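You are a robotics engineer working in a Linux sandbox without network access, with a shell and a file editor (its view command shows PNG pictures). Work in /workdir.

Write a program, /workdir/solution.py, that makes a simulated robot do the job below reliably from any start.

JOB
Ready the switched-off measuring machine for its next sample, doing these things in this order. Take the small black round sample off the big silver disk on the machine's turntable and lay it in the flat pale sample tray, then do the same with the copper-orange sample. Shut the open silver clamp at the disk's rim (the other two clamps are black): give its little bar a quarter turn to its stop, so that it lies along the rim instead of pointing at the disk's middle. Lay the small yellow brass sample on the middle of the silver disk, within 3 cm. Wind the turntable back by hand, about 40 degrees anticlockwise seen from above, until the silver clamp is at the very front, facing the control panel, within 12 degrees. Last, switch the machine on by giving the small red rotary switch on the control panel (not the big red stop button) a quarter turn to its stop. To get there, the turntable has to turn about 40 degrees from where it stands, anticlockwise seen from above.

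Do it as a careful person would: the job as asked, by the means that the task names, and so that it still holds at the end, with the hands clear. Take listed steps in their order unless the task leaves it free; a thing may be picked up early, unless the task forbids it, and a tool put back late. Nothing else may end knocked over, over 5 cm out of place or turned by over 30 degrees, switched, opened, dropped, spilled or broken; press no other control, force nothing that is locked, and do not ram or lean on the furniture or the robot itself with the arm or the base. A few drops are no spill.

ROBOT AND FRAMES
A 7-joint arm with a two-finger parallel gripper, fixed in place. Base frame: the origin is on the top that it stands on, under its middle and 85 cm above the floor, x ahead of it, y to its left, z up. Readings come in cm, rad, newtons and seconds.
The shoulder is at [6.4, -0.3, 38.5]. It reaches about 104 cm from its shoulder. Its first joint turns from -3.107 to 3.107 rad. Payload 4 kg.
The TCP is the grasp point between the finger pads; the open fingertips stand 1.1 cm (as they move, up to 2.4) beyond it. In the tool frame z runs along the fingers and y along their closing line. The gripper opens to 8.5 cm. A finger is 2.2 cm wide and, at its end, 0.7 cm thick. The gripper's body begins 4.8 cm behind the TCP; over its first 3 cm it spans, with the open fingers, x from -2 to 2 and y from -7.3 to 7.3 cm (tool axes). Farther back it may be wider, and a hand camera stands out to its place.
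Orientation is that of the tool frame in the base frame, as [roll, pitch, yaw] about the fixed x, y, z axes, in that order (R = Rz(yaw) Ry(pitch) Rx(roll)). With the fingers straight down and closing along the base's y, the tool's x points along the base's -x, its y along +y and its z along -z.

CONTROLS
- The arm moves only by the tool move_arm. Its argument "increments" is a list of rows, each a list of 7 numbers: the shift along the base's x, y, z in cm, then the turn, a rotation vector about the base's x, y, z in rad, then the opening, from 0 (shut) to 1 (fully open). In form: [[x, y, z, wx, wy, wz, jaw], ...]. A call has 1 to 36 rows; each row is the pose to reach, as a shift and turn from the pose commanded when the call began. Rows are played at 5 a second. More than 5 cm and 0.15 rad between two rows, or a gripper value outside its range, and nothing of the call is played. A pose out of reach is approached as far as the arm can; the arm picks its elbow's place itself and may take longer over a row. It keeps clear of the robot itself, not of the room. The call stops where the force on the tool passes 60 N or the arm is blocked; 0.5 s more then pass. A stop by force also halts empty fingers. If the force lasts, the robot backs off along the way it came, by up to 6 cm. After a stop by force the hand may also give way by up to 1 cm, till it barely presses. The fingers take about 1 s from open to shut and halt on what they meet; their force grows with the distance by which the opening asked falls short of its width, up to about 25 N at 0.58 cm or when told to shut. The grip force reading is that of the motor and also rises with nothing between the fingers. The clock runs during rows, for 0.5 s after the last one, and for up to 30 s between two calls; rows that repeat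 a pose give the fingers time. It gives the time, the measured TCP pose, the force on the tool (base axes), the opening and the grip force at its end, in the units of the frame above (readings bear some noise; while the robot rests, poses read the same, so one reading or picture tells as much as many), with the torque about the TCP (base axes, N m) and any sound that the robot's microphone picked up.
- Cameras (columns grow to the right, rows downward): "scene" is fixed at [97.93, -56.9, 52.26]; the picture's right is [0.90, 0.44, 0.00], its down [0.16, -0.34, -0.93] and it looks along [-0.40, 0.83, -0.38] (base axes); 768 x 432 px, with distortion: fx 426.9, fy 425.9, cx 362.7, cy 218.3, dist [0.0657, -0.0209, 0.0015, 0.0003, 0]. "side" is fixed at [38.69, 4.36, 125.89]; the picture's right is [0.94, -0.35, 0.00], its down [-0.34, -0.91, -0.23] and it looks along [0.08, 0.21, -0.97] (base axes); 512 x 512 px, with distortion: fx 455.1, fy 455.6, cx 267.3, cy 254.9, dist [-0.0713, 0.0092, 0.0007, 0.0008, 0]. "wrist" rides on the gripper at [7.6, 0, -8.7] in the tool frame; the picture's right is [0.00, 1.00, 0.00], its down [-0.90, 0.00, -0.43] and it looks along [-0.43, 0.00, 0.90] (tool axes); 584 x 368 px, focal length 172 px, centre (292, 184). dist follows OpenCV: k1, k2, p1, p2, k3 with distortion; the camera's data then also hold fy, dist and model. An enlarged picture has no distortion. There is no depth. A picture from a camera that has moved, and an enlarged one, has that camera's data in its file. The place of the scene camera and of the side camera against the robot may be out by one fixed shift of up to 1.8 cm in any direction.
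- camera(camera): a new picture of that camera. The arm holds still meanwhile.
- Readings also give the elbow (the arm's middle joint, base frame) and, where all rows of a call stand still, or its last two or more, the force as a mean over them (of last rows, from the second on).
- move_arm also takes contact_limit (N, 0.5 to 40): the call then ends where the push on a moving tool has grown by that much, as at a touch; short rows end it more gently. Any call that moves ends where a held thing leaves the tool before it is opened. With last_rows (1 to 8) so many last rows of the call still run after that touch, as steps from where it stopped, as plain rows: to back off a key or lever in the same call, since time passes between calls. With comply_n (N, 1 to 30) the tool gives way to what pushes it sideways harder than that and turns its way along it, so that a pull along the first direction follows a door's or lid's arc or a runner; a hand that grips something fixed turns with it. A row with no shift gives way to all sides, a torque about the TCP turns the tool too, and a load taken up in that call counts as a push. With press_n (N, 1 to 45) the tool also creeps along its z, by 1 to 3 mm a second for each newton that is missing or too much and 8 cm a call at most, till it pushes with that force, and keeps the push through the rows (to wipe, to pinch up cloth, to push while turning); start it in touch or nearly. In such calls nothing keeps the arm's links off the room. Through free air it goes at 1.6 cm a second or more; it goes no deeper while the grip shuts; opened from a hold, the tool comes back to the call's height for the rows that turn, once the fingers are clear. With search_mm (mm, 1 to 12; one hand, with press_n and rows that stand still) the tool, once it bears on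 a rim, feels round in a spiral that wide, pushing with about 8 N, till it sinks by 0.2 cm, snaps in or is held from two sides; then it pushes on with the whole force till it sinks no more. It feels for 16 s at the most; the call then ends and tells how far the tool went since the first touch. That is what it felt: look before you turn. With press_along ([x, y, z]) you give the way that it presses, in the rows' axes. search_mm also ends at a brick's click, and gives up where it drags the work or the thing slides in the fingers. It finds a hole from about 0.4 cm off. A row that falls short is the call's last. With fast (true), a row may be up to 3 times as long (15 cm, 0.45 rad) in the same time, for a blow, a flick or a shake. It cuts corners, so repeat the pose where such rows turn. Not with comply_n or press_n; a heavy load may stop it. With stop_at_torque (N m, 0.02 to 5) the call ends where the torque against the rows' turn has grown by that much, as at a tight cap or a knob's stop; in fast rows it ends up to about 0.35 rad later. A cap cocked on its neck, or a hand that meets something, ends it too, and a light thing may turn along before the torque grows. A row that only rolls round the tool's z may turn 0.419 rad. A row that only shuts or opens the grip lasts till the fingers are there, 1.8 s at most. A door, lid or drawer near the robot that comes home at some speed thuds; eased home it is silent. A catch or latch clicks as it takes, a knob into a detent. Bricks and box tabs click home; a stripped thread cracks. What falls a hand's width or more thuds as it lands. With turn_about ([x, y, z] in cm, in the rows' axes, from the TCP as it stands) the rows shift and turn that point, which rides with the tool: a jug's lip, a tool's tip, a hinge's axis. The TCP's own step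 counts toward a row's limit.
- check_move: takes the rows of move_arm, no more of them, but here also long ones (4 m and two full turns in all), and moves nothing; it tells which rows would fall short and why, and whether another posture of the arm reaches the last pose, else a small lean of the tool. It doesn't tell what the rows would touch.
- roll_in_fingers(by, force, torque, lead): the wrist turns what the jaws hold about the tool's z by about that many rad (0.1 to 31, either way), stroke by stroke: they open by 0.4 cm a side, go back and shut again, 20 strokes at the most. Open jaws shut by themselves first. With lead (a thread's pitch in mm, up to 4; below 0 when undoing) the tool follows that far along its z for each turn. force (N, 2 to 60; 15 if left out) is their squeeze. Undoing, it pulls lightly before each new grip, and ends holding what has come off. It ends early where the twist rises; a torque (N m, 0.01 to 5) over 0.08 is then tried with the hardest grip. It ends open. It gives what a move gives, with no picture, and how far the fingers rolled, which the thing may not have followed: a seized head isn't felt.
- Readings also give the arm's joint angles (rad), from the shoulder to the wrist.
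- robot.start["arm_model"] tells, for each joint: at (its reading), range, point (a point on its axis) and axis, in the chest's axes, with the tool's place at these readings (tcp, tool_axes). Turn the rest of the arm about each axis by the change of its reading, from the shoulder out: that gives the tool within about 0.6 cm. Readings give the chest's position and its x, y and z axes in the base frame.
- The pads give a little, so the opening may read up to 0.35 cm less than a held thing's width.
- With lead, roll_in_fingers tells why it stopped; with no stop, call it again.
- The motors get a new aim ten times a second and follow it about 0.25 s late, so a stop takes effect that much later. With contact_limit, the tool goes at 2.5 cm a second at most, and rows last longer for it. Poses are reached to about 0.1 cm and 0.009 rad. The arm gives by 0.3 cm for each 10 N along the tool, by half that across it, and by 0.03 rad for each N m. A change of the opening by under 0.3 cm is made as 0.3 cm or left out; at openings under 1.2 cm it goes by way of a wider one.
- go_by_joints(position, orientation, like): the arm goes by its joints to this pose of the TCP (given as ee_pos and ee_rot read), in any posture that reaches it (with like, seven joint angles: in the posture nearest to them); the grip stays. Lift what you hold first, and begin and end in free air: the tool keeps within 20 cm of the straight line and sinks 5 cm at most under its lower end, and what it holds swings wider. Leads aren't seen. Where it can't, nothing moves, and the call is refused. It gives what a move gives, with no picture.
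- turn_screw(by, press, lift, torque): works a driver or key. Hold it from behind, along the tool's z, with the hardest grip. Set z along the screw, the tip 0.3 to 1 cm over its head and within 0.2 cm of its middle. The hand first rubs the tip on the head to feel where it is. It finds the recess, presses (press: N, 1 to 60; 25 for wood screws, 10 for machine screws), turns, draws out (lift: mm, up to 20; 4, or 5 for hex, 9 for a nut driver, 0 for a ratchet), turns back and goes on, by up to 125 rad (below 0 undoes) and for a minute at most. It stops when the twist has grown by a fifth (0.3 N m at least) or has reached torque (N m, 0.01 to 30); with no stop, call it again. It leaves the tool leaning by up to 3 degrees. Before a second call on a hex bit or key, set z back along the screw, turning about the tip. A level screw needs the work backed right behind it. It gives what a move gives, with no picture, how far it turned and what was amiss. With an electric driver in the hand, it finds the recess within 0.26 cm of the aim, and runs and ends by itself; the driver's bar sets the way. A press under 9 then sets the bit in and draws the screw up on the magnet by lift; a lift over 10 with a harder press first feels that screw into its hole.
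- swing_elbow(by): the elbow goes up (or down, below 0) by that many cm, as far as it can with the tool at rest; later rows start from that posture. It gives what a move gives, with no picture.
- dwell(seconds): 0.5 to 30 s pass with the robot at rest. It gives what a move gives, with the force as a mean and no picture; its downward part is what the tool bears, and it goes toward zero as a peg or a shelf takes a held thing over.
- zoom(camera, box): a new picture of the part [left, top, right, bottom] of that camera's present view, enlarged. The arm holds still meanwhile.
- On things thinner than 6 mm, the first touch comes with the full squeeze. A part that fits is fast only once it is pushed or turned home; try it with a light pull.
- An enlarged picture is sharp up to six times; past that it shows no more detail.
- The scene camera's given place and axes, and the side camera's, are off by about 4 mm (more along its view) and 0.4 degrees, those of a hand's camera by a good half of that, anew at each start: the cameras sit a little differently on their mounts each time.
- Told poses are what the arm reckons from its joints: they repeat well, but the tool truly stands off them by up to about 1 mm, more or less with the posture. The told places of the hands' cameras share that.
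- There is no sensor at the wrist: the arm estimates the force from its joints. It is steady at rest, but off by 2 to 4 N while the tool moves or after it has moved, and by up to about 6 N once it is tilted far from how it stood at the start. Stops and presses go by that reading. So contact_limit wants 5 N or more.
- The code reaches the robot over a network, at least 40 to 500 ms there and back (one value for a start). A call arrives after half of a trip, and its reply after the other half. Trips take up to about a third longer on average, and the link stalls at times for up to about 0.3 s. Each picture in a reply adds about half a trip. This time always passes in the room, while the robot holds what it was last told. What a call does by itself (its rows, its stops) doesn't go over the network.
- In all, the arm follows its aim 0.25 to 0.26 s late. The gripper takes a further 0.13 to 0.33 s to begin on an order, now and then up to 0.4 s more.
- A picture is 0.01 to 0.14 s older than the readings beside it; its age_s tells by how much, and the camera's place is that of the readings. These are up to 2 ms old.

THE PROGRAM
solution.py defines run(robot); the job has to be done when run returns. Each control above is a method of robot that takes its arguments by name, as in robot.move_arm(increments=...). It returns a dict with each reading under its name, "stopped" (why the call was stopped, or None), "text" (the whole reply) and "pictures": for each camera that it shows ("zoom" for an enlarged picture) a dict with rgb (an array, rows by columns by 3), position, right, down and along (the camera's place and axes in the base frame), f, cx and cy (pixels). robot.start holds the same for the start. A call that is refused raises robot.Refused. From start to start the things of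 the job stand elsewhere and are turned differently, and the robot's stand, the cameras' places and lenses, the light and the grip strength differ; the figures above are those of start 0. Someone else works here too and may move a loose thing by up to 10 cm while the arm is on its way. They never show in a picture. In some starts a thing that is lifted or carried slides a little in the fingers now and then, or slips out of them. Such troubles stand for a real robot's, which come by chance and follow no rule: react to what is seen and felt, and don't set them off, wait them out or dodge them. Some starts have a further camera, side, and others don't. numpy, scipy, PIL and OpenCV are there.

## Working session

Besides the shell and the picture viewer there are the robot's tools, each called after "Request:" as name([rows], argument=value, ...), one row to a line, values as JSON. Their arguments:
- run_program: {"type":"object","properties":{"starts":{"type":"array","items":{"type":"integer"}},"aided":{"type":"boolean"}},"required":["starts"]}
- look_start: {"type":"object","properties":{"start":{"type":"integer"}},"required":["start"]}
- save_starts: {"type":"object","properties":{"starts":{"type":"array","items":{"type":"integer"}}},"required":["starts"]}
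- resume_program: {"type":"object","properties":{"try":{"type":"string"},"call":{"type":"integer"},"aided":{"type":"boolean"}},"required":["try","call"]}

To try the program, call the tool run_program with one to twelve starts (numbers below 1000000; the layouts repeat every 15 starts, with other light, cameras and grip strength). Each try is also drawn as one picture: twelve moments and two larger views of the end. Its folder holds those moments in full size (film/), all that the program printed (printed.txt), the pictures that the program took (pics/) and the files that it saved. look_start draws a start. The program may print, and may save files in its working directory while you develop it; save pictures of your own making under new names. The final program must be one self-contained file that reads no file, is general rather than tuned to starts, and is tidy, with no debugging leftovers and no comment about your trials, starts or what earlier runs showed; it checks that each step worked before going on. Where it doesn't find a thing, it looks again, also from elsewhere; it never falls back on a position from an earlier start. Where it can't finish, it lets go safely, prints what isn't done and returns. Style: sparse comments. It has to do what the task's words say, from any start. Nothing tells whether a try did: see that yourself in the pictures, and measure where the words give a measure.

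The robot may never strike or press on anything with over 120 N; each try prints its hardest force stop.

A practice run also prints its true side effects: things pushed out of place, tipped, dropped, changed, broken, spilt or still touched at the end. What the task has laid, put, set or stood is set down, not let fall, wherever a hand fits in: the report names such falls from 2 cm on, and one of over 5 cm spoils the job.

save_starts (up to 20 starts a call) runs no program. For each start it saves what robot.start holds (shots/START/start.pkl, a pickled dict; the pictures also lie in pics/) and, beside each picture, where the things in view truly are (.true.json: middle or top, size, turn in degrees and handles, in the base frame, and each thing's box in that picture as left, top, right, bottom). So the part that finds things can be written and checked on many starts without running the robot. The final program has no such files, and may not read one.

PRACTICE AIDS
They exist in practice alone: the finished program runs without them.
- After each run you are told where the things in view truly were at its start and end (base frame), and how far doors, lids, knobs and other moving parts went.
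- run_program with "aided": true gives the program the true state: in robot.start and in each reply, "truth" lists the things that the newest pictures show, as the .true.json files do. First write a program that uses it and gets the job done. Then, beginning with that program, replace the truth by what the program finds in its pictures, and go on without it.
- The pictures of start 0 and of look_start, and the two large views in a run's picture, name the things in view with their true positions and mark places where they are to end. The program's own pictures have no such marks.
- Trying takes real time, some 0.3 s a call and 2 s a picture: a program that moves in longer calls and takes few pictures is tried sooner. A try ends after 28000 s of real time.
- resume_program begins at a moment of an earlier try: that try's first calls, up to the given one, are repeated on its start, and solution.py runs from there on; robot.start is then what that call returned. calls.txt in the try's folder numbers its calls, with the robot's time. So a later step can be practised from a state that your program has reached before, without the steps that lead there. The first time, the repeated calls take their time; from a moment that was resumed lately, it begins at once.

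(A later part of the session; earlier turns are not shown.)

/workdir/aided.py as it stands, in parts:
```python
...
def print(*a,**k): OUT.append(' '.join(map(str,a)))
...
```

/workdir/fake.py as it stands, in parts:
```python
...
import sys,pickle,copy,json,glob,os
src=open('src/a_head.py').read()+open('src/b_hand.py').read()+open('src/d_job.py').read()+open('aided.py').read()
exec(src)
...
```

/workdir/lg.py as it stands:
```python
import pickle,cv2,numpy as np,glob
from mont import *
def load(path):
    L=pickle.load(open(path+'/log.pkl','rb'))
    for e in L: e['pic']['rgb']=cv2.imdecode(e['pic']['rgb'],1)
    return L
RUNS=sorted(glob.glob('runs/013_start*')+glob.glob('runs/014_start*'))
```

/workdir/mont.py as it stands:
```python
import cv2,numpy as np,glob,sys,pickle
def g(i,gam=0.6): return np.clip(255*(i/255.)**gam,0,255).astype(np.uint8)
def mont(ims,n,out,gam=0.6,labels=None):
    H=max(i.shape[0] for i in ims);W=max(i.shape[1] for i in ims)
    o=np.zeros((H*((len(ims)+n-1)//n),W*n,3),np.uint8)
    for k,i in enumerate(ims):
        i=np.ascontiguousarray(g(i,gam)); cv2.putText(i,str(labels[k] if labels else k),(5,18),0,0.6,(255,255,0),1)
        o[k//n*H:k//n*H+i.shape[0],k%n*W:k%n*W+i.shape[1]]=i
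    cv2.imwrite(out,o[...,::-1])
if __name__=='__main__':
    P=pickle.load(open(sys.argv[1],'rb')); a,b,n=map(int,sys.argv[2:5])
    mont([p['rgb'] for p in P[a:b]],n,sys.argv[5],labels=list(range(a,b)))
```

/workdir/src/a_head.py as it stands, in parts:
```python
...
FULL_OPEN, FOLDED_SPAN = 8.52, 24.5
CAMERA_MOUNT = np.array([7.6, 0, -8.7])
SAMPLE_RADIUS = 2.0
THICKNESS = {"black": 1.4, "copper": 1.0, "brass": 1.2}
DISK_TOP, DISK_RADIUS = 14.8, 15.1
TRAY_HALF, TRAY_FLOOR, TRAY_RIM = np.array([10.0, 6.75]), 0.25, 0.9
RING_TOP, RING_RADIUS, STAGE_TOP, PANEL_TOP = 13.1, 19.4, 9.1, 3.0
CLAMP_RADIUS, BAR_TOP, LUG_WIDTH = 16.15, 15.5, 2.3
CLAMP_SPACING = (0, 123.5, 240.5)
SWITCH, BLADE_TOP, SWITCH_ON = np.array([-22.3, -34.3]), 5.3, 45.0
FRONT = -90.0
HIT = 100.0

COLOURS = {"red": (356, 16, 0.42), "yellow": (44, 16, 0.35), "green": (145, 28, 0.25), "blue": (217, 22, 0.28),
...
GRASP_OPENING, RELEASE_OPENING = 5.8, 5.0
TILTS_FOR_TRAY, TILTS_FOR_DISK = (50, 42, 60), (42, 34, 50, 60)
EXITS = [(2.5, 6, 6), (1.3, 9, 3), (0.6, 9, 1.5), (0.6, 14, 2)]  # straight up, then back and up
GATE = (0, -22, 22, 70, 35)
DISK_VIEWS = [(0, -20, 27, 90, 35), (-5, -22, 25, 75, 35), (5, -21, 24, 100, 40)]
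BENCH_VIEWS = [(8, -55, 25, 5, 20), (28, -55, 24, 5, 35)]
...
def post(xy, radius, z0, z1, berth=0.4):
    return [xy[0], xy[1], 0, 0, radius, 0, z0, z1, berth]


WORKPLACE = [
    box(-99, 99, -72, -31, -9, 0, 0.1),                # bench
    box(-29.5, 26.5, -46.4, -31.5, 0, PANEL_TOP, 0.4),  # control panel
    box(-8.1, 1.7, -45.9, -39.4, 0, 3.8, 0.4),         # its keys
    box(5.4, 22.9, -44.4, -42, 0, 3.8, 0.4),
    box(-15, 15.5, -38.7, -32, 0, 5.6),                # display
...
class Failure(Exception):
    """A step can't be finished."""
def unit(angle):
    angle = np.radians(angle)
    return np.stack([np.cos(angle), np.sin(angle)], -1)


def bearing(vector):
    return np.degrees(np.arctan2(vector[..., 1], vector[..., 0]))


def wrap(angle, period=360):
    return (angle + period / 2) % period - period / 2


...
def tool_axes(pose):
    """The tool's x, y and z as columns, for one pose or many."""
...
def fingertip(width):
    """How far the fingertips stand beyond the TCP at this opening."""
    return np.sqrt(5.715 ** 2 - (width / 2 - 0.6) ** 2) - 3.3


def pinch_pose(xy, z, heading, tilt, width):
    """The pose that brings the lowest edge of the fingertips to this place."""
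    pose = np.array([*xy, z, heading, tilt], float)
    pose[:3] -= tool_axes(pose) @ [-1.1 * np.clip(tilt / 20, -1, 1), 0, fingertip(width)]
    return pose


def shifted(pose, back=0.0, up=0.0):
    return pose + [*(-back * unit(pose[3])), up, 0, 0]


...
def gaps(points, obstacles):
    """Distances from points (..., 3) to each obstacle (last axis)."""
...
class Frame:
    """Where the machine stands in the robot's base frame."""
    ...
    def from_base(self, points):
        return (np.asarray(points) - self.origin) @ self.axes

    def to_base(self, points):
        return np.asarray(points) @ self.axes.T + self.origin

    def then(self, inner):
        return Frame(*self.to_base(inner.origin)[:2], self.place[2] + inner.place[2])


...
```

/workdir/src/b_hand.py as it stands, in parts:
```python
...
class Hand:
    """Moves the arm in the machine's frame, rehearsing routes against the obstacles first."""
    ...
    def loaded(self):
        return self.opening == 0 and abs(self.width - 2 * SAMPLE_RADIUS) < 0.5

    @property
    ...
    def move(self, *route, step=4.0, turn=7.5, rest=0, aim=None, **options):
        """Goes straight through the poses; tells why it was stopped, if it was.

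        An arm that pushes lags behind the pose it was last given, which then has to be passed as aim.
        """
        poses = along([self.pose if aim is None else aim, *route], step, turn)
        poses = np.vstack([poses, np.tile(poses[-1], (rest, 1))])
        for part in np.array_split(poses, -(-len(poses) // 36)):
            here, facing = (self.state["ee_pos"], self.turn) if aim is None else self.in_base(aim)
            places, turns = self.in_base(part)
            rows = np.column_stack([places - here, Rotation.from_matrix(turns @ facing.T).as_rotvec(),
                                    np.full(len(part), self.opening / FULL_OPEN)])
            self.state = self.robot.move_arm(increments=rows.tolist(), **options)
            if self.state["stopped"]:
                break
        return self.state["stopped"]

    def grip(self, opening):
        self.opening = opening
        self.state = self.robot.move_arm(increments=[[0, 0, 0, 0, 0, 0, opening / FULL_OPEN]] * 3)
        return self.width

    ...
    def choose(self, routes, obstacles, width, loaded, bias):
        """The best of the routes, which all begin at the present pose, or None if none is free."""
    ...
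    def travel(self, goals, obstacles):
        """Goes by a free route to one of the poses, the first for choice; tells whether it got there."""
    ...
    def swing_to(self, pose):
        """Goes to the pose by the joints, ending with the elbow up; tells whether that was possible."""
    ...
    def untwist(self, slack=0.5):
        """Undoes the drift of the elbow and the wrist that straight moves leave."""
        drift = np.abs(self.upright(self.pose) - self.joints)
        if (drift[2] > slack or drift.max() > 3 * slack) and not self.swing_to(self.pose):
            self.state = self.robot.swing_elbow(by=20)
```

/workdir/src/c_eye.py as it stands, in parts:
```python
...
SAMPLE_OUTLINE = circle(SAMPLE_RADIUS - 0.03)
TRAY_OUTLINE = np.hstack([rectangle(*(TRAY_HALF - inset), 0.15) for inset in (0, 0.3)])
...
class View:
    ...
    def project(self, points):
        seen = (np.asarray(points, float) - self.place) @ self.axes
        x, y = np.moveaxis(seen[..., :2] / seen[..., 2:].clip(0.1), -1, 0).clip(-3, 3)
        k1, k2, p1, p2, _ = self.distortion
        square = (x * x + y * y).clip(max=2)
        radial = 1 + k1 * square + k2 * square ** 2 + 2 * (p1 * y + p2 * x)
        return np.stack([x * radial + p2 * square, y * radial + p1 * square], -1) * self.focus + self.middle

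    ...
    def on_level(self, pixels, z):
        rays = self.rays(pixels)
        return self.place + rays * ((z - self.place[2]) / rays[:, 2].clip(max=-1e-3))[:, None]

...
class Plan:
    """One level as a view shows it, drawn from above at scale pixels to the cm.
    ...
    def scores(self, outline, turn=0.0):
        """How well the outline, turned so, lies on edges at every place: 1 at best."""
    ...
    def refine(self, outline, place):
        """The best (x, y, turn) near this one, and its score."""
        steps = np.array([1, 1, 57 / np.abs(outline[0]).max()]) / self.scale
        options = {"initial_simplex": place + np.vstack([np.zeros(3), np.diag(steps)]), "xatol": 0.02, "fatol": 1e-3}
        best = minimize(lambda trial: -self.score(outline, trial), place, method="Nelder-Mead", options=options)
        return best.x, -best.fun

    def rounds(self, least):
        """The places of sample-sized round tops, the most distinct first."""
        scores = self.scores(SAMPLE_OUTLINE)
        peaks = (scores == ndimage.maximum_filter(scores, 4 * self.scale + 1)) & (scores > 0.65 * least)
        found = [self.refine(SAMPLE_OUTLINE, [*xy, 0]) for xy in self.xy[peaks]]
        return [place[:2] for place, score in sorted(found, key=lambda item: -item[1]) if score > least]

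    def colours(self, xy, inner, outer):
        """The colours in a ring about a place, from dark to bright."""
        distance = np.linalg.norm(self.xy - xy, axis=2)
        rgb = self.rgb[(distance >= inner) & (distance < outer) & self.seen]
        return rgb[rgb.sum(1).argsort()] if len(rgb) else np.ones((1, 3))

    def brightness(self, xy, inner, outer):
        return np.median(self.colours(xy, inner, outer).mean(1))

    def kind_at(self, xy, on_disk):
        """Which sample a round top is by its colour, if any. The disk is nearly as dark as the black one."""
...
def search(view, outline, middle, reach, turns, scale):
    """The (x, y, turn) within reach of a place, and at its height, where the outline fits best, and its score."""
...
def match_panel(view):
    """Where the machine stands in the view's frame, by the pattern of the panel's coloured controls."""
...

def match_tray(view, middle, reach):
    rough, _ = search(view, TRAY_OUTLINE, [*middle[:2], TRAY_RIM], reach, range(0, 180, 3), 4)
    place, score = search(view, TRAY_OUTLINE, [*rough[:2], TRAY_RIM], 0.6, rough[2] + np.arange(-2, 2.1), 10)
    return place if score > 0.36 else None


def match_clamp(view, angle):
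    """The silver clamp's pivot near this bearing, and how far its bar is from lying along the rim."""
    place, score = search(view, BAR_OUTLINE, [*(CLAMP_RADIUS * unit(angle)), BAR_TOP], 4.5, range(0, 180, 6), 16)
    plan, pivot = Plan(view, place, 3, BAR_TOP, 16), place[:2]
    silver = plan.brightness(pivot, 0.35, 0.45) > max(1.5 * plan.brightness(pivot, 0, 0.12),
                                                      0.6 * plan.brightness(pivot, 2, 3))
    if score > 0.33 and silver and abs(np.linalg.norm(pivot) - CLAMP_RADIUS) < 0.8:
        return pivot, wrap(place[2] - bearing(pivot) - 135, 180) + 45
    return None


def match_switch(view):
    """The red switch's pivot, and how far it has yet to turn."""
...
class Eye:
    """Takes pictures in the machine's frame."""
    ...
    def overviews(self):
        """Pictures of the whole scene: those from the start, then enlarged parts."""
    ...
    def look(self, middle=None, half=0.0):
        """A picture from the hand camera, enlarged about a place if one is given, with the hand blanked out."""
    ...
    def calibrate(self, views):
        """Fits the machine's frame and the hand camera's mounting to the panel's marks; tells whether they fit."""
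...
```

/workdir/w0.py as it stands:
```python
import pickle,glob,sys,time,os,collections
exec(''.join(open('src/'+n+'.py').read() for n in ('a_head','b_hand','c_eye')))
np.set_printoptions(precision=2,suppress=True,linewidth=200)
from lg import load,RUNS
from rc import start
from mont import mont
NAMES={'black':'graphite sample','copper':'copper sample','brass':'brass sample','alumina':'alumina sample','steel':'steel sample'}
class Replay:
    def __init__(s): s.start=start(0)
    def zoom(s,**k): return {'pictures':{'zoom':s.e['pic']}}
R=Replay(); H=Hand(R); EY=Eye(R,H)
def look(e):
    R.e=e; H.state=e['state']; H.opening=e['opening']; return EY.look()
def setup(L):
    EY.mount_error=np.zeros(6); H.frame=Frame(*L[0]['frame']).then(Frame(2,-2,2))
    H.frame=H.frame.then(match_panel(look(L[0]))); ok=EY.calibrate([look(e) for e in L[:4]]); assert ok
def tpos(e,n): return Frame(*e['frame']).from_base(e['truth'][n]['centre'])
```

```bash
cd /workdir && python3 - <<'E'
s=open('src/c_eye.py').read()
a=s.index('def match_tray'); b=s.index('def match_clamp')
s=s[:a]+'''def match_tray(view, middle, reach):
    """The tray's (x, y, turn), if its rim shows on all four sides."""
    rough, _ = search(view, TRAY_OUTLINE, [*middle[:2], TRAY_RIM], reach, range(0, 180, 3), 4)
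    place, _ = search(view, TRAY_OUTLINE, [*rough[:2], TRAY_RIM], 1.0, rough[2] + np.arange(-2, 2.1), 10)
    plan = Plan(view, place, 13, TRAY_RIM, 10)
    side = np.rint(np.angle(TRAY_OUTLINE[0].real / TRAY_HALF[0] + 1j * TRAY_OUTLINE[0].imag / TRAY_HALF[1], True) / 90)
    return place if all(plan.score(TRAY_OUTLINE[:, side % 4 == k], place) > 0.2 for k in range(4)) else None


'''+s[b:]
open('src/c_eye.py','w').write(s)

s=open('src/b_hand.py').read()
s=s.replace('''        return self.opening == 0 and abs(self.width - 2 * SAMPLE_RADIUS) < 0.5
''','''        return self.opening == 0 and self.width > 0.6
''')
s=s.replace('''            if self.state["stopped"]:
                break
        return self.state["stopped"]
''','''            if stopped := self.state["stopped"]:
                if self.loaded and abs(self.width - 2 * SAMPLE_RADIUS) > 0.2:
                    self.grip(0)  # shows whether anything is still between the fingers
                return stopped
        return None
''')
open('src/b_hand.py','w').write(s)
E
cat > src/d_job.py <<'E'


class Scene:
    """What has been seen so far, in the machine's frame."""

    def __init__(self):
        self.clamp = FRONT - 40
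        self.tray = None
        self.strangers = []  # the other things in the tray, in the tray's frame
        self.samples = {}    # (x, y, height of what it lies on)

    def others(self):
        return list(self.tray.to_base(np.reshape(self.strangers, (-1, 3)))) if self.tray else []

    def obstacles(self, without=None):
        things = [post(CLAMP_RADIUS * unit(self.clamp + turn), 2.1, 0, BAR_TOP + 0.2, 0.3) for turn in CLAMP_SPACING]
        if self.tray:
            things.append([*self.tray.origin[:2], *TRAY_HALF, 0, self.tray.place[2], 0, TRAY_FLOOR, 0.1])
            for side in (*np.eye(2), *-np.eye(2)):
                middle = self.tray.to_base([*(side * (TRAY_HALF - 0.2)), 0])
                things.append([*middle[:2], *np.where(side, 0.2, TRAY_HALF), 0, self.tray.place[2], 0, TRAY_RIM, 0.35])
        spots = self.others() + [spot for kind, spot in self.samples.items() if kind != without]
        return WORKPLACE + things + [post(spot, SAMPLE_RADIUS, 0, spot[2] + 1.3) for spot in spots]

    def floor_at(self, xy, without):
        """The height that a sample would lie at there; far below the bench where there is no room for it."""
        obstacles = np.array(self.obstacles(without))
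        below = gaps(np.array([*xy, 0]), obstacles) <= 0
        return obstacles[below, 7].max(initial=-99)

    def free_spots(self, spots, without):
        higher = [thing for thing in self.obstacles(without) if thing[7] > spots[0, 2] + 0.1]
        return spots[gaps(spots + [0, 0, 0.1], higher).min(1) > SAMPLE_RADIUS + 0.4]

    def in_tray(self, spot, margin):
        return self.tray is not None and np.all(np.abs(self.tray.from_base(spot)[:2]) < TRAY_HALF - margin)

    def measure(self, view, kind, spot):
        """Notes the round top that shows within 1 cm of this spot as the sample, if there is one."""
        place, score = search(view, SAMPLE_OUTLINE, spot + [0, 0, THICKNESS[kind]], 1.0, [0], 12)
        if score > ROUND:
            self.samples[kind] = np.array([*place[:2], spot[2]])
        return score > ROUND

    def note_samples(self, view, middle, half, level):
        """Notes the samples that lie at about this height; tells which were seen."""
        plan, seen = Plan(view, middle, half, level + 1.2, 10), set()
        for xy in plan.rounds(0.8 * ROUND):
            kind = plan.kind_at(xy, on_disk=level == DISK_TOP)
            if kind is None or kind in seen or any(np.linalg.norm(xy - spot[:2]) < 1.2 for spot in self.others()):
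                continue
            floor = self.floor_at(xy, kind)
            top = view.on_level(view.project([*xy, level + 1.2]), floor + THICKNESS[kind])[0]
            if abs(floor - level) < 1.8 and self.measure(view, kind, np.array([*top[:2], floor])):
                seen.add(kind)
        return seen

    def note_tray(self, view, middle, reach):
        """Notes the tray and whatever else lies in it; tells whether it was seen."""
        place = match_tray(view, middle, reach)
        if place is None:
            return False
        before = self.tray.place[2] if self.tray else 0
        self.tray = Frame(*place[:2], before + wrap(place[2] - before, 180))
        for xy in Plan(view, place, 12, TRAY_FLOOR + 1.1, 10).rounds(0.8 * ROUND):
            spot, known = np.array([*xy, TRAY_FLOOR]), self.others() + list(self.samples.values())
            if self.in_tray(spot, SAMPLE_RADIUS) and all(np.linalg.norm(spot - other) > 2.5 for other in known):
                self.strangers.append(self.tray.from_base(spot))
        return True


class Job:
    """The steps of the job."""

    def __init__(self, robot):
        self.hand = Hand(robot)
        self.eye = Eye(robot, self.hand)
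        self.scene = Scene()
        self.located = False

    def go(self, goals):
        """Moves through free air to one of the poses, unless a held sample slips out on the way."""
        hand, obstacles = self.hand, self.scene.obstacles()
        for _ in range(3):
            loaded, before = hand.loaded, hand.state
            if hand.travel(goals, obstacles) or loaded != hand.loaded:
                return
            if hand.state is not before:
                hand.move(shifted(hand.pose, 2, 1), contact_limit=15)
            elif hand.travel([shifted(hand.pose, back, 8) for back in (0, 8, -8)], obstacles):
                hand.untwist(slack=0.1)
        raise Failure("the way is blocked")

    def go_and_face(self, place, distance, side=0):
        """Brings the hand camera to where it sees a place on the bench past the fingers."""
        hand, goals = self.hand, []
        loaded = hand.loaded
        for tilt, turn in itertools.product((30, 20, 40, 10, 0), (0, 25, -25)):
            pose = np.array([*place, hand.outward(place) + side + turn, tilt], float)
            pose[:3] -= tool_axes(pose) @ (CAMERA_MOUNT + distance * np.array([-0.14, 0, 0.99]))
            goals.append(pose)
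        if hand.pose[1] > GATE[1] + 3:
            self.go(GATE)
        if hand.loaded == loaded:
            self.go(goals)
        if hand.loaded == loaded:
            hand.untwist()

    def look_from(self, pose, middle=None, half=0.0):
        self.go(pose)
        self.hand.untwist()
        return self.eye.look(middle, half)

    def spot_machine(self):
        """Roughly where the machine stands, from the fixed cameras or by turning the hand's."""
        hand = self.hand
        for view in self.eye.overviews():
            if frame := match_panel(view):
                return frame
        first = hand.pose
        for turn in (60, -60, 120, -120):
            if not hand.move(first + [0, 0, 0, turn, 0], rest=1, contact_limit=15):
                if frame := match_panel(self.eye.look()):
                    return frame
        raise Failure("the control panel isn't in sight")

    def locate(self):
        hand, eye = self.hand, self.eye
        hand.frame = self.spot_machine()
        self.located = True
        hand.swing_to(PANEL_VIEWS[0][0])
        for shift in ((0, 0, 0, 0, 0), (3, -3, 4, -15, 0), (-3, -2, 6, 10, -5)):
            if rough := match_panel(self.look_from(np.add(PANEL_VIEWS[0][0], shift))):
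                hand.frame = hand.frame.then(rough)
                if eye.calibrate([self.look_from(np.add(pose, shift), *aim) for pose, *aim in PANEL_VIEWS]):
                    return
        raise Failure("the control panel can't be measured")

    def survey(self):
        scene = self.scene
        for pose, middle, half in BENCH_VIEWS[:2]:
            view = self.look_from(pose, middle, half)
            scene.note_tray(view, middle, half)
            scene.note_samples(view, middle, half + 6, 0)
        if not scene.tray:
            self.find_tray()
        self.find_clamp()

    def find_tray(self):
        """Looks for the tray from where the hand is, then from above it, then all over the bench."""
        scene, loaded = self.scene, self.hand.loaded
        for side in (None, 0, 35) if scene.tray else ():
            if side is not None:
                self.go_and_face(scene.tray.origin, 32, side)
            if self.hand.loaded != loaded or scene.note_tray(self.eye.look(scene.tray.origin, 20), scene.tray.origin, 13):
                return
        for pose, middle, half in BENCH_VIEWS:
            if scene.note_tray(self.look_from(pose, middle, half), middle, half) or self.hand.loaded != loaded:
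                return
        raise Failure("the tray isn't in sight")

    def tray_has_moved(self):
        tray = self.scene.tray
        view, middle = self.eye.look(tray.origin, 18), [*tray.origin[:2], TRAY_RIM]
        _, staying = search(view, TRAY_OUTLINE, middle, 0.5, [tray.place[2]], 4)
        _, best = search(view, TRAY_OUTLINE, middle, 12, tray.place[2] + np.arange(-30, 31, 3), 4)
        return best > 1.3 * staying + 0.02

    def lookouts(self, near):
        """Views that between them cover every place a sample may be, the likeliest first."""
        on_machine = near[1] > -30
        for side in () if on_machine else (0, 35):
            self.go_and_face(near, 26, side)
            yield self.eye.look(near, 15), near, 20
        machine = DISK_VIEWS + STAGE_VIEWS
        for pose, middle, half in machine + BENCH_VIEWS if on_machine else BENCH_VIEWS + machine:
            yield self.look_from(pose, middle, half), middle, half + 4

    def find_sample(self, kind, near):
        self.hand.grip(GRASP_OPENING)
        self.scene.samples.pop(kind, None)
        for view, middle, half in self.lookouts(near):
            for level in (DISK_TOP, STAGE_TOP) if middle[1] > -30 else (0, PANEL_TOP):
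                if kind in self.scene.note_samples(view, middle, half, level):
                    return self.scene.samples[kind]
        raise Failure(f"the {kind} sample isn't in sight")

    def plan_pinch(self, spots, tilts, obstacles, width, bias=None):
        """A route (here, hover, just above, there) that brings the fingertips to one of the spots."""
        here, routes, costs = self.hand.pose, [], []
        exits = EXITS if len(spots) == 1 else EXITS[:1]
        for spot, spot_cost in zip(spots, np.zeros(len(spots)) if bias is None else bias):
            outward = self.hand.outward(spot)
            for turn, tilt, (rank, (lift, back, up)) in itertools.product(range(-80, 101, 10), tilts, enumerate(exits)):
                pose = pinch_pose(spot[:2], spot[2] + 0.15, outward + turn, tilt, 2 * SAMPLE_RADIUS)
                routes.append([here, shifted(pose, back, up), shifted(pose, 0, lift), pose])
                costs.append(spot_cost + 0.3 * (turn / 90) ** 2 + 0.03 * abs(tilt - tilts[0]) + 0.1 * rank)
        return self.hand.choose(routes, obstacles, width, True, np.array(costs)) if routes else None

    def pick(self, kind, tilts):
        """Takes the sample from where it was seen, looking again on the way; tells whether it is in the hand."""
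        hand, scene = self.hand, self.scene
        spot = scene.samples[kind]
        route = self.plan_pinch([spot], tilts, scene.obstacles(kind), GRASP_OPENING)
        if route is None:
            raise Failure(f"the {kind} sample can't be reached")

        def aim(waypoint):
            return route[waypoint] + [*(scene.samples[kind] - spot), 0, 0]

        def still_there():
            return scene.measure(self.eye.look(spot, 6), kind, spot)

        if hand.move(aim(1), rest=1) or not still_there():
            return False
        if not hand.move(aim(2), step=1.0, rest=1, contact_limit=12) and still_there():
            hand.move(aim(2), aim(3), step=0.3, rest=1, contact_limit=8)
            if hand.pose[2] < aim(3)[2] + 0.5 and abs(hand.grip(0) - 2 * SAMPLE_RADIUS) > 0.5:
                hand.grip(GRASP_OPENING)
        hand.move(aim(2), aim(1), step=1.2)
        return hand.loaded

    def set_down(self, kind, route, floor, disturbed=lambda: False):
        """Follows the route, lowers the held sample till it rests, and lets go."""
        hand = self.hand
        hover, above, there = route[1:]
        if hand.move(hover, rest=1):
            return
        if not (hand.move(above, step=1.5, rest=1, contact_limit=12) or disturbed()) and hand.loaded:
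            hand.move(shifted(there, 0, -0.5), step=0.15, contact_limit=6)
            self.scene.samples[kind] = self.under_fingers(floor)
            hand.grip(RELEASE_OPENING)
        hand.move(above, hover, step=1.2)

    def under_fingers(self, floor):
        pose = self.hand.pose
        return np.array([*(pose[:3] + tool_axes(pose) @ [-1.1, 0, fingertip(2 * SAMPLE_RADIUS)])[:2], floor])

    def plan_laying(self, kind, spots, middle, tilt):
        """A route to a free one of the spots. The sample lies level at the tilt it was taken with."""
        spots, obstacles = self.scene.free_spots(spots, kind), self.scene.obstacles(kind)
        bias = 0.04 * np.linalg.norm(spots - middle, axis=1)
        for tilts in ((tilt, min(tilt + 10, 62)), (tilt - 10,), (tilt - 20,)):
            route = self.plan_pinch(spots, tilts, obstacles, RELEASE_OPENING, bias)
            if route is not None:
                return route
        raise Failure(f"there is no room for the {kind} sample")

    def lay_in_tray(self, kind):
        hand, scene = self.hand, self.scene
        tilt = hand.pose[4]
        grid = np.array(list(itertools.product(np.arange(-7, 7.1), np.arange(-4, 4.1), [TRAY_FLOOR])))
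        for _ in range(4):
            self.go_and_face(scene.tray.origin, 29)
            if hand.loaded:
                self.find_tray()
            if hand.loaded:
                route = self.plan_laying(kind, scene.tray.to_base(grid), scene.tray.origin, tilt)
                self.set_down(kind, route, TRAY_FLOOR, self.tray_has_moved)
            if not hand.loaded:
                return
        raise Failure(f"the {kind} sample can't be laid in the tray")

    def lay_on_disk(self, kind):
        hand, middle = self.hand, np.array([0, 0, DISK_TOP])
        tilt = hand.pose[4]
        for _ in range(3):
            self.go(GATE)
            if hand.loaded:
                hand.untwist()
            if hand.loaded:
                self.set_down(kind, self.plan_laying(kind, middle[None], middle, tilt), DISK_TOP)
            if not hand.loaded:
                return
        raise Failure(f"the {kind} sample can't be laid on the disk")

    def lies_in_tray(self, kind):
        scene = self.scene
        if scene.samples[kind][2] > PANEL_TOP - 1:
            return False
        self.find_tray()
        spot = scene.samples[kind]
        return scene.in_tray(spot, SAMPLE_RADIUS) and scene.floor_at(spot[:2], kind) < TRAY_RIM

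    def lies_on_disk(self, kind):
        return np.linalg.norm(self.scene.samples[kind] - [0, 0, DISK_TOP]) < 2

    def transfer(self, kind, usual_place, tilts, lay, arrived):
        """Moves a sample until it is seen lying where it belongs."""
        samples = self.scene.samples
        near = samples.get(kind, np.array(usual_place, float))
        for attempt in range(9):
            near = self.find_sample(kind, near)
            if arrived(kind):
                return
            if attempt < 8 and self.pick(kind, tilts):
                del samples[kind]
                lay(kind)
                near = samples.get(kind, self.under_fingers(0))
        raise Failure(f"the {kind} sample isn't in its place")

    def twist(self, xy, tip_height, headings, tilts, opening):
        """Pinches a bar from above and turns it clockwise to its stop."""
        hand = self.hand

        def pose(heading, tilt):
            tip = tool_axes([0, 0, 0, heading, tilt])[:, 2] * fingertip(1.0)
            return np.array([*([*xy, tip_height] - tip), heading, tilt])

        first = pose(headings[0], tilts[0])
        hand.grip(opening)
        self.go(shifted(first, 0, 3))
        if not hand.move(first, step=0.3, rest=1, contact_limit=8) and 0.5 < hand.grip(0) < 1.6:
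            arc = [pose(*angles) for angles in np.linspace((headings[0], tilts[0]), (headings[1] - 4, tilts[1]), 30)]
            hand.move(*arc, rest=1, stop_at_torque=0.9)
        hand.grip(opening)
        hand.move(shifted(hand.pose, 0, 4), step=1.0)

    def find_clamp(self):
        """The silver clamp's pivot, and how far its bar is from lying along the rim."""
        for offset, tilt in ((0, 20), (0, 32), (22, 20), (-22, 20), (44, 20), (66, 20)):
            angle = self.scene.clamp + offset
            view = self.look_from([*(21 * unit(angle)), 22, angle + 180, tilt], [*(CLAMP_RADIUS * unit(angle)), BAR_TOP], 7)
            if found := match_clamp(view, angle):
                self.scene.clamp = bearing(found[0])
                return found
        raise Failure("the silver clamp isn't in sight")

    def shut_clamp(self):
        for attempt in range(4):
            pivot, bar = self.find_clamp()
            if bar < 6:
                return
            if attempt < 3:
                shut = self.scene.clamp + 90
                self.twist(pivot, BAR_TOP - 0.45, (shut + bar, shut), (7 * bar / 90, 0), 2.6)
        raise Failure("the clamp's bar doesn't turn")

    def push_turntable(self, tilt):
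        """Pushes the silver clamp's lug round to the front with one finger of the open hand."""
        hand, first = self.hand, self.scene.clamp

        def pose(angle, lead):
            xy = RING_RADIUS * unit(angle) + (lead + (FULL_OPEN - LUG_WIDTH) / 2) * unit(angle + 90)
            return pinch_pose(xy, RING_TOP + 0.3, angle + 180, tilt, FULL_OPEN)

        hand.grip(FULL_OPEN)
        aim, reached = pose(first, -1.2), first
        self.go(shifted(aim, 0, 4))
        stopped = hand.move(aim, step=0.4, rest=1, contact_limit=8)
        for _ in range(30):
            reached = max(first, bearing(hand.pose) - bearing(pose(0, 0)))
            if stopped or reached > FRONT - 2:
                break
            lead = (aim - pose(reached, 0))[:2] @ unit(reached + 90)
            moving = reached > first + 1.5
            goal = pose(min(reached + (4 if moving or lead < 1.5 else 2), FRONT), lead)
            stopped, aim = hand.move(goal, step=0.3, aim=aim), goal
        hand.move(pose(reached, -1.2), step=1.0, aim=None if stopped else aim)
        hand.move(shifted(hand.pose, 0, 4), step=1.0)
        self.scene.clamp = reached

    def wind_turntable(self):
        for tilt in (20, 26, 14, 20, None):
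            self.find_clamp()
            short = FRONT - self.scene.clamp
            if abs(short) < (7 if tilt and short > 0 else 11):
                return
            if tilt is None or short < 0:
                raise Failure("the silver clamp isn't at the front")
            self.push_turntable(tilt)

    def find_switch(self):
        """The red switch's pivot, and how far it has yet to turn."""
        self.hand.grip(5)
        for z, heading in ((12, 100), (14, 70), (16, 120)):
            if found := match_switch(self.look_from([*SWITCH, z, heading, -6], [*SWITCH, BLADE_TOP], 4)):
                return found
        raise Failure("the red switch isn't in sight")

    def switch_on(self):
        for attempt in range(4):
            pivot, blade = self.find_switch()
            if blade < 6:
                return
            if attempt < 3:
                self.twist(pivot, BLADE_TOP - 1.2, (SWITCH_ON + blade, SWITCH_ON), (-6, -6), 2.8)
        raise Failure("the red switch doesn't turn")

    def withdraw(self):
        """Sets down whatever is still held, and takes the hand clear."""
        hand = self.hand
        if not self.located:
            return
        if hand.loaded:
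            middle, tilt = np.array([25.0, -58, 0]), max(hand.pose[4], 45)
            spots = middle + np.array(list(itertools.product(range(-16, 17, 4), range(-8, 9, 4), [0])))
            self.go_and_face(middle, 29)
            self.set_down("held", self.plan_laying("held", spots, middle, tilt), 0)
        self.go(PANEL_VIEWS[0][0])


def run(robot):
    job = Job(robot)
    steps = [
        ("find the machine", job.locate),
        ("find the tray and the clamp", job.survey),
        *((f"lay the {kind} sample in the tray",
           lambda kind=kind: job.transfer(kind, (0, 0, DISK_TOP), TILTS_FOR_TRAY, job.lay_in_tray, job.lies_in_tray))
          for kind in ("black", "copper")),
        ("shut the silver clamp", job.shut_clamp),
        ("lay the brass sample on the disk",
         lambda: job.transfer("brass", (30, -58, 0), TILTS_FOR_DISK, job.lay_on_disk, job.lies_on_disk)),
        ("wind the turntable back", job.wind_turntable),
        ("switch the machine on", job.switch_on),
    ]
    try:
        while steps:
            steps[0][1]()
            steps.pop(0)
    except (Failure, robot.Refused) as trouble:
        print(f"Stopped: {trouble}. Not done: {'; '.join(name for name, _ in steps)}.")
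    try:
        job.withdraw()
    except (Failure, robot.Refused) as trouble:
        print(f"The hand couldn't withdraw: {trouble}.")
E
python3 - <<'E'
s=open('/workdir/src/a_head.py').read()
a=s.index('DISK_VIEWS ='); b=s.index('\n\ndef box')
s=s[:a]+'''
# A pose of the hand, the middle of what it looks at, and how far around that.
DISK_VIEWS = [(pose, (0, 0, 15), 17) for pose in ((0, -20, 27, 90, 35), (-5, -22, 25, 75, 35), (5, -21, 24, 100, 40))]
STAGE_VIEWS = [((0, -32, 26, 80, 25), (0, -20, 9), 26)]
BENCH_VIEWS = [((8, -55, 25, 5, 20), (22, -55, 0), 24), ((28, -55, 24, 5, 35), (44, -55, 0), 24),
               ((28, -42, 24, 20, 25), (42, -44, 0), 22), ((28, -64, 24, -5, 25), (42, -62, 0), 22),
               ((0, -54, 26, 70, 25), (0, -50, 0), 30)]
PANEL_VIEWS = [((0, -44, 22, 80, 25), (0, -39, 3), 28), ((12, -53, 13, 70, 45), (14, -41, 3), 11),
               ((9, -45, 14, 0, 15), (14, -41, 3), 11), ((8, -55, 25, 5, 20), (16, -43, 3), 14)]
'''+s[b:]
s=s.replace("HIT = 100.0\n","HIT = 100.0   # the cost of a route that touches something\nROUND = 0.3   # the least score of a sample's outline\n")
open('/workdir/src/a_head.py','w').write(s)
E
sed -i "s/('a_head','b_hand','c_eye')/('a_head','b_hand','c_eye','d_job')/" w0.py
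cat > w4.py <<'E'
from w0 import *
import w0
from multiprocessing import Pool
cv2.setNumThreads(1)
TH=dict(THICKNESS,alumina=1.2,steel=1.0)
def one(r):
    L=load(r); setup(L); rows=[]; msgs=[]
    for i,e in enumerate(L):
        if e['cam']!='wrist' or not e['tag'].startswith(('disk','find','near','tray','bench','panel0','display')): continue
        v=look(e); ondisk=v.place[1]>-30; T=dict(L[8]['truth'],**e['truth'])
        true={k:Frame(*e['frame']).from_base(T[n]['centre']) for k,n in NAMES.items() if n in T}
        mid=np.zeros(3) if ondisk else v.on_level([292,184],0)[0]
        sc=Scene(); seen=set()
        for lev in ((DISK_TOP,STAGE_TOP) if ondisk else (0,PANEL_TOP)):
            for k in sc.note_samples(v,mid,21 if ondisk else 28,lev):
                seen.add(k)
                if np.linalg.norm(sc.samples[k][:2]-true[k][:2])>.6: msgs.append(f'FALSE {r[-7:]} {i} {e["tag"]} {k} {sc.samples[k]} {true[k]}')
        for k,t in true.items():
            if (t[2]>14)!=ondisk or (not ondisk and t[2]>2) or t[2]>15.7: continue
            z=t[2]+TH[k]/2; p=Plan(v,t,4.5,z,12)
            if p.seen[np.linalg.norm(p.xy-t[:2],axis=2)<2.2].mean()<.95: continue
            m,s=search(v,SAMPLE_OUTLINE,[*t[:2],z],1,[0],12); c=p.colours(m[:2],0,1.6); u=np.median(c[:len(c)//3+1],0)
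            rows.append((k,ondisk,e['tag'].split()[0],s,np.linalg.norm(m[:2]-t[:2]),c[len(c)*9//10].sum()/u.sum(),u[0]/u[2],p.brightness(m[:2],0,1.6)/p.brightness(m[:2],3,4.4)))
            if k in THICKNESS and k not in seen: msgs.append(f'MISS {r[-7:]} {i} {e["tag"]} {k} {s:.2f} {p.kind_at(m[:2],ondisk)} {u} {t}')
    return rows,msgs
G=collections.defaultdict(list)
with Pool(2) as p:
    for rows,msgs in p.imap(one,RUNS):
        for a in rows: G[a[:3]].append(a[3:])
        for m in msgs: print(m)
for k in sorted(G):
    a=np.array(G[k]); print('%-28s %3d'%(' '.join(map(str,k)),len(a)),'score %.2f %.2f err %.2f %.2f plain %.2f r/b %.2f %.2f rel %.2f %.2f'%(a[:,0].min(),np.median(a[:,0]),np.median(a[:,1]),a[:,1].max(),a[:,2].max(),a[:,3].min(),a[:,3].max(),a[:,4].min(),a[:,4].max()))
E
time python3 w4.py
```

```text
MISS _start0 5 disk2 copper 0.31 copper [74.83 42.74 30.73] [ -4.5 -11.3  15.3]
MISS _start0 6 disk1 black 0.29 black [14.38 18.87 23.25] [ 0.   0.  15.5]
MISS _start0 7 disk0 copper 0.27 copper [82.06 46.58 32.95] [ -4.5 -11.3  15.3]
MISS _start0 8 find black copper 0.29 copper [80.09 45.42 32.17] [ -4.5 -11.3  15.3]
MISS _start0 13 find copper copper 0.29 copper [81.11 45.85 32.16] [ -4.5 -11.3  15.3]
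MISS start13 8 find black black 0.31 black [17.57 21.48 25.58] [ 0.   0.  15.5]
MISS start13 17 find copper copper 0.78 None [278.93 241.77 198.89] [ 45.1 -53.2   0.8]
FALSE start20 11 traycheck black [ 47.52 -52.67   0.  ] [ 50.  -53.2   6.7]
FALSE start22 3 bench0 brass [ 43.3  -59.06   0.  ] [ 44.3 -59.2   0.6]
FALSE start22 4 bench1 black [ 26.4  -66.51   0.  ] [ 0.   0.  15.5]
MISS start22 7 disk0 black 0.30 black [15.61 19.35 22.32] [ 0.   0.  15.5]
MISS start22 8 find black black 0.31 black [15.41 18.88 21.64] [ 0.   0.  15.5]
MISS start24 5 disk2 black 0.30 black [22.28 26.18 29.77] [ 0.   0.  15.5]
MISS start24 6 disk1 black 0.29 black [20.76 24.83 28.69] [ 0.   0.  15.5]
FALSE start26 5 disk2 black [-19.8    5.02  13.1 ] [ 0.   0.  15.5]
alumina False bench0           4 score 0.49 0.58 err 0.09 0.15 plain 1.03 r/b 1.13 1.16 rel 1.15 1.16
alumina False bench1          13 score 0.54 0.62 err 0.11 0.19 plain 1.04 r/b 1.12 1.16 rel 1.11 1.21
alumina False find            25 score 0.50 0.66 err 0.11 0.20 plain 1.04 r/b 1.11 1.15 rel 1.10 1.28
alumina False panel0           3 score 0.42 0.49 err 0.16 0.20 plain 1.04 r/b 1.11 1.12 rel 1.14 1.20
alumina False tray            28 score 0.52 0.64 err 0.12 0.20 plain 1.05 r/b 1.10 1.15 rel 1.10 1.21
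alumina False traycheck       21 score 0.54 0.61 err 0.13 0.23 plain 1.05 r/b 1.10 1.15 rel 1.11 1.23
black False find              27 score 0.57 0.62 err 0.09 0.20 plain 1.12 r/b 0.76 0.90 rel 0.30 0.41
black False near               1 score 0.65 0.65 err 0.05 0.05 plain 1.09 r/b 0.80 0.80 rel 0.43 0.43
black False tray              14 score 0.58 0.63 err 0.13 0.22 plain 1.09 r/b 0.79 0.87 rel 0.31 0.37
black False traycheck          8 score 0.55 0.60 err 0.10 0.29 plain 1.10 r/b 0.78 0.87 rel 0.35 0.40
black True disk0              14 score 0.30 0.35 err 0.14 0.27 plain 1.18 r/b 0.63 0.77 rel 0.53 0.79
black True disk1              14 score 0.29 0.38 err 0.13 0.31 plain 1.19 r/b 0.61 0.75 rel 0.52 0.77
black True disk2              14 score 0.30 0.39 err 0.11 0.28 plain 1.18 r/b 0.62 0.75 rel 0.54 0.80
black True find               14 score 0.31 0.34 err 0.13 0.29 plain 1.19 r/b 0.62 0.78 rel 0.53 0.79
black True near               14 score 0.36 0.42 err 0.11 0.21 plain 1.14 r/b 0.69 0.86 rel 0.42 0.67
brass False bench0            11 score 0.40 0.56 err 0.10 0.27 plain 1.22 r/b 2.40 2.58 rel 0.63 1.63
brass False bench1             4 score 0.48 0.56 err 0.10 0.16 plain 1.17 r/b 2.39 2.49 rel 0.69 1.18
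brass False find              17 score 0.58 0.63 err 0.12 0.22 plain 1.34 r/b 2.29 2.60 rel 0.67 1.42
brass False near              14 score 0.64 0.70 err 0.10 0.21 plain 1.43 r/b 2.37 2.51 rel 0.77 1.16
brass False panel0             1 score 0.59 0.59 err 0.04 0.04 plain 1.22 r/b 2.37 2.37 rel 0.99 0.99
brass False tray               5 score 0.43 0.56 err 0.11 0.15 plain 1.30 r/b 2.04 2.51 rel 0.81 1.65
brass True find               13 score 0.35 0.44 err 0.15 0.26 plain 1.45 r/b 2.51 3.18 rel 0.81 2.33
copper False find             14 score 0.52 0.62 err 0.11 0.23 plain 1.64 r/b 1.40 2.37 rel 0.80 1.69
copper False near              1 score 0.72 0.72 err 0.16 0.16 plain 1.34 r/b 2.25 2.25 rel 1.60 1.60
copper True disk0             14 score 0.27 0.42 err 0.15 0.36 plain 1.71 r/b 2.10 2.66 rel 0.33 1.82
copper True disk1             12 score 0.39 0.47 err 0.15 0.36 plain 1.47 r/b 2.08 2.69 rel 0.38 1.95
copper True disk2             14 score 0.31 0.43 err 0.13 0.42 plain 1.45 r/b 2.04 2.59 rel 0.35 1.53
copper True find              29 score 0.29 0.42 err 0.15 0.36 plain 1.85 r/b 2.11 2.66 rel 0.31 1.81
copper True near              14 score 0.41 0.49 err 0.13 0.27 plain 2.36 r/b 1.99 2.87 rel 0.36 2.86
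steel False bench0             4 score 0.40 0.50 err 0.11 0.15 plain 1.18 r/b 0.96 1.05 rel 0.81 1.99
steel False bench1            10 score 0.37 0.54 err 0.10 0.21 plain 1.25 r/b 0.97 1.07 rel 0.61 2.19
steel False find              21 score 0.37 0.48 err 0.09 0.30 plain 1.36 r/b 0.92 1.01 rel 0.64 2.21
steel False panel0             3 score 0.33 0.36 err 0.19 0.36 plain 1.29 r/b 0.90 1.02 rel 0.68 0.83
steel False tray              28 score 0.32 0.52 err 0.12 0.28 plain 1.52 r/b 0.91 1.16 rel 0.70 2.23
steel False traycheck         18 score 0.27 0.47 err 0.15 0.48 plain 1.43 r/b 0.93 1.04 rel 0.79 1.99
real	1m8.453s
user	2m5.523s
sys	0m5.208s
```

```bash
cd /workdir && cat > w5.py <<'E'
from w0 import *
import w0
from multiprocessing import Pool
cv2.setNumThreads(1)
TH=dict(THICKNESS,alumina=1.2,steel=1.0)
Plan0=Plan
def field(p,HP,MX,GR):
    soft=cv2.GaussianBlur(np.sqrt(p.rgb),(0,0),.7)
    if HP: soft=soft-cv2.GaussianBlur(soft,(0,0),HP)
    edges = ((cv2.Scharr(soft, -1, 1, 0) + 1j * cv2.Scharr(soft, -1, 0, 1)) ** 2).sum(2); st=np.abs(edges)
    p.edges=p.seen*edges/(ndimage.maximum_filter(st,MX)+GR*(np.median(st[p.seen]) if p.seen.any() else 1)+.1)
V=[(0,3,5),(0,3,2),(2,3,5),(2,3,2),(3,3,2),(2,5,3),(2,7,5)]
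def one(r):
    L=load(r); setup(L); out=collections.defaultdict(list)
    for i,e in enumerate(L):
        if e['cam']!='wrist' or not e['tag'].startswith(('disk','find','bench','panel0')): continue
        v=look(e); ondisk=v.place[1]>-30; T=dict(L[8]['truth'],**e['truth'])
        true={k:Frame(*e['frame']).from_base(T[n]['centre']) for k,n in NAMES.items() if n in T}
        mid=np.zeros(3) if ondisk else v.on_level([292,184],0)[0]
        p=Plan(v,mid,17 if ondisk else 26,(DISK_TOP if ondisk else 0)+1.2,10)
        for a in V:
            field(p,*a); sc=p.scores(SAMPLE_OUTLINE); peaks=(sc==ndimage.maximum_filter(sc,41))&(sc>.12)
            for xy in p.xy[peaks]:
                m,s=p.refine(SAMPLE_OUTLINE,[*xy,0]); k=min(true,key=lambda k:np.linalg.norm(true[k][:2]-xy)); d=np.linalg.norm(true[k][:2]-xy)
                vis=p.seen[np.linalg.norm(p.xy-xy,axis=2)<2.1].sum()/1385
                if vis<.9: continue
                if d<1 and (true[k][2]>14)==ondisk: out[a,k,ondisk].append(s)
                elif d>2.5:
                    kk=p.kind_at(xy,ondisk and np.linalg.norm(xy)<14)
                    if (ondisk and np.linalg.norm(xy)<19) or (not ondisk and Scene().floor_at(xy,None)==0):
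                        out[a,'~any',ondisk].append(s)
                        if kk: out[a,'~'+kk,ondisk].append(s)
    return out
G=collections.defaultdict(list)
with Pool(2) as p:
    for o in p.imap(one,RUNS):
        for k,a in o.items(): G[k]+=a
for a in V:
    print(a,' '.join('%s%s %.2f(%d)'%(k[1][:4],'D' if k[2] else 'B',(max if k[1][0]=='~' else min)(G[k]),len(G[k])) for k in sorted(G) if k[0]==a))
E
time python3 w5.py
```

```text
(0, 3, 5) alumB 0.69(42) blacB 0.63(27) blacD 0.37(56) brasB 0.73(36) brasD 0.62(13) coppB 0.74(14) coppD 0.51(70) steeB 0.47(35) ~anyB 0.95(1169) ~anyD 0.44(2243) ~blaB 0.22(6) ~blaD 0.35(721)
(0, 3, 2) alumB 0.70(42) blacB 0.66(27) blacD 0.46(56) brasB 0.78(36) brasD 0.70(13) coppB 0.75(14) coppD 0.53(70) steeB 0.50(35) ~anyB 0.97(1608) ~anyD 0.53(2615) ~blaB 0.29(7) ~blaD 0.40(926)
(2, 3, 5) alumB 0.54(42) blacB 0.59(27) blacD 0.27(56) brasB 0.55(36) brasD 0.42(13) coppB 0.65(14) coppD 0.41(70) steeB 0.48(35) ~anyB 0.88(543) ~anyD 0.32(1360) ~blaB 0.19(3) ~blaD 0.32(414) ~copD 0.30(1)
(2, 3, 2) alumB 0.56(42) blacB 0.58(27) blacD 0.34(56) brasB 0.58(36) brasD 0.51(13) coppB 0.66(14) coppD 0.44(70) steeB 0.49(35) ~anyB 0.92(918) ~anyD 0.37(2002) ~blaB 0.21(4) ~blaD 0.37(734) ~copD 0.32(1)
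(3, 3, 2) alumB 0.59(42) blacB 0.62(27) blacD 0.38(56) brasB 0.65(36) brasD 0.57(13) coppB 0.70(14) coppD 0.44(70) steeB 0.50(35) ~anyB 0.95(1168) ~anyD 0.40(2151) ~blaB 0.20(5) ~blaD 0.40(774)
(2, 5, 3) alumB 0.50(42) blacB 0.53(27) blacD 0.28(56) brasB 0.50(36) brasD 0.42(13) coppB 0.60(14) coppD 0.35(70) steeB 0.42(35) ~anyB 0.84(349) ~anyD 0.31(876) ~blaD 0.31(315) ~copD 0.26(1)
(2, 7, 5) alumB 0.46(42) blacB 0.48(27) blacD 0.24(56) brasB 0.46(36) brasD 0.34(13) coppB 0.54(14) coppD 0.29(70) steeB 0.37(35) ~anyB 0.79(212) ~anyD 0.27(362) ~blaD 0.27(104) ~copD 0.23(1)
real	8m15.496s
user	15m40.648s
sys	0m6.248s
```

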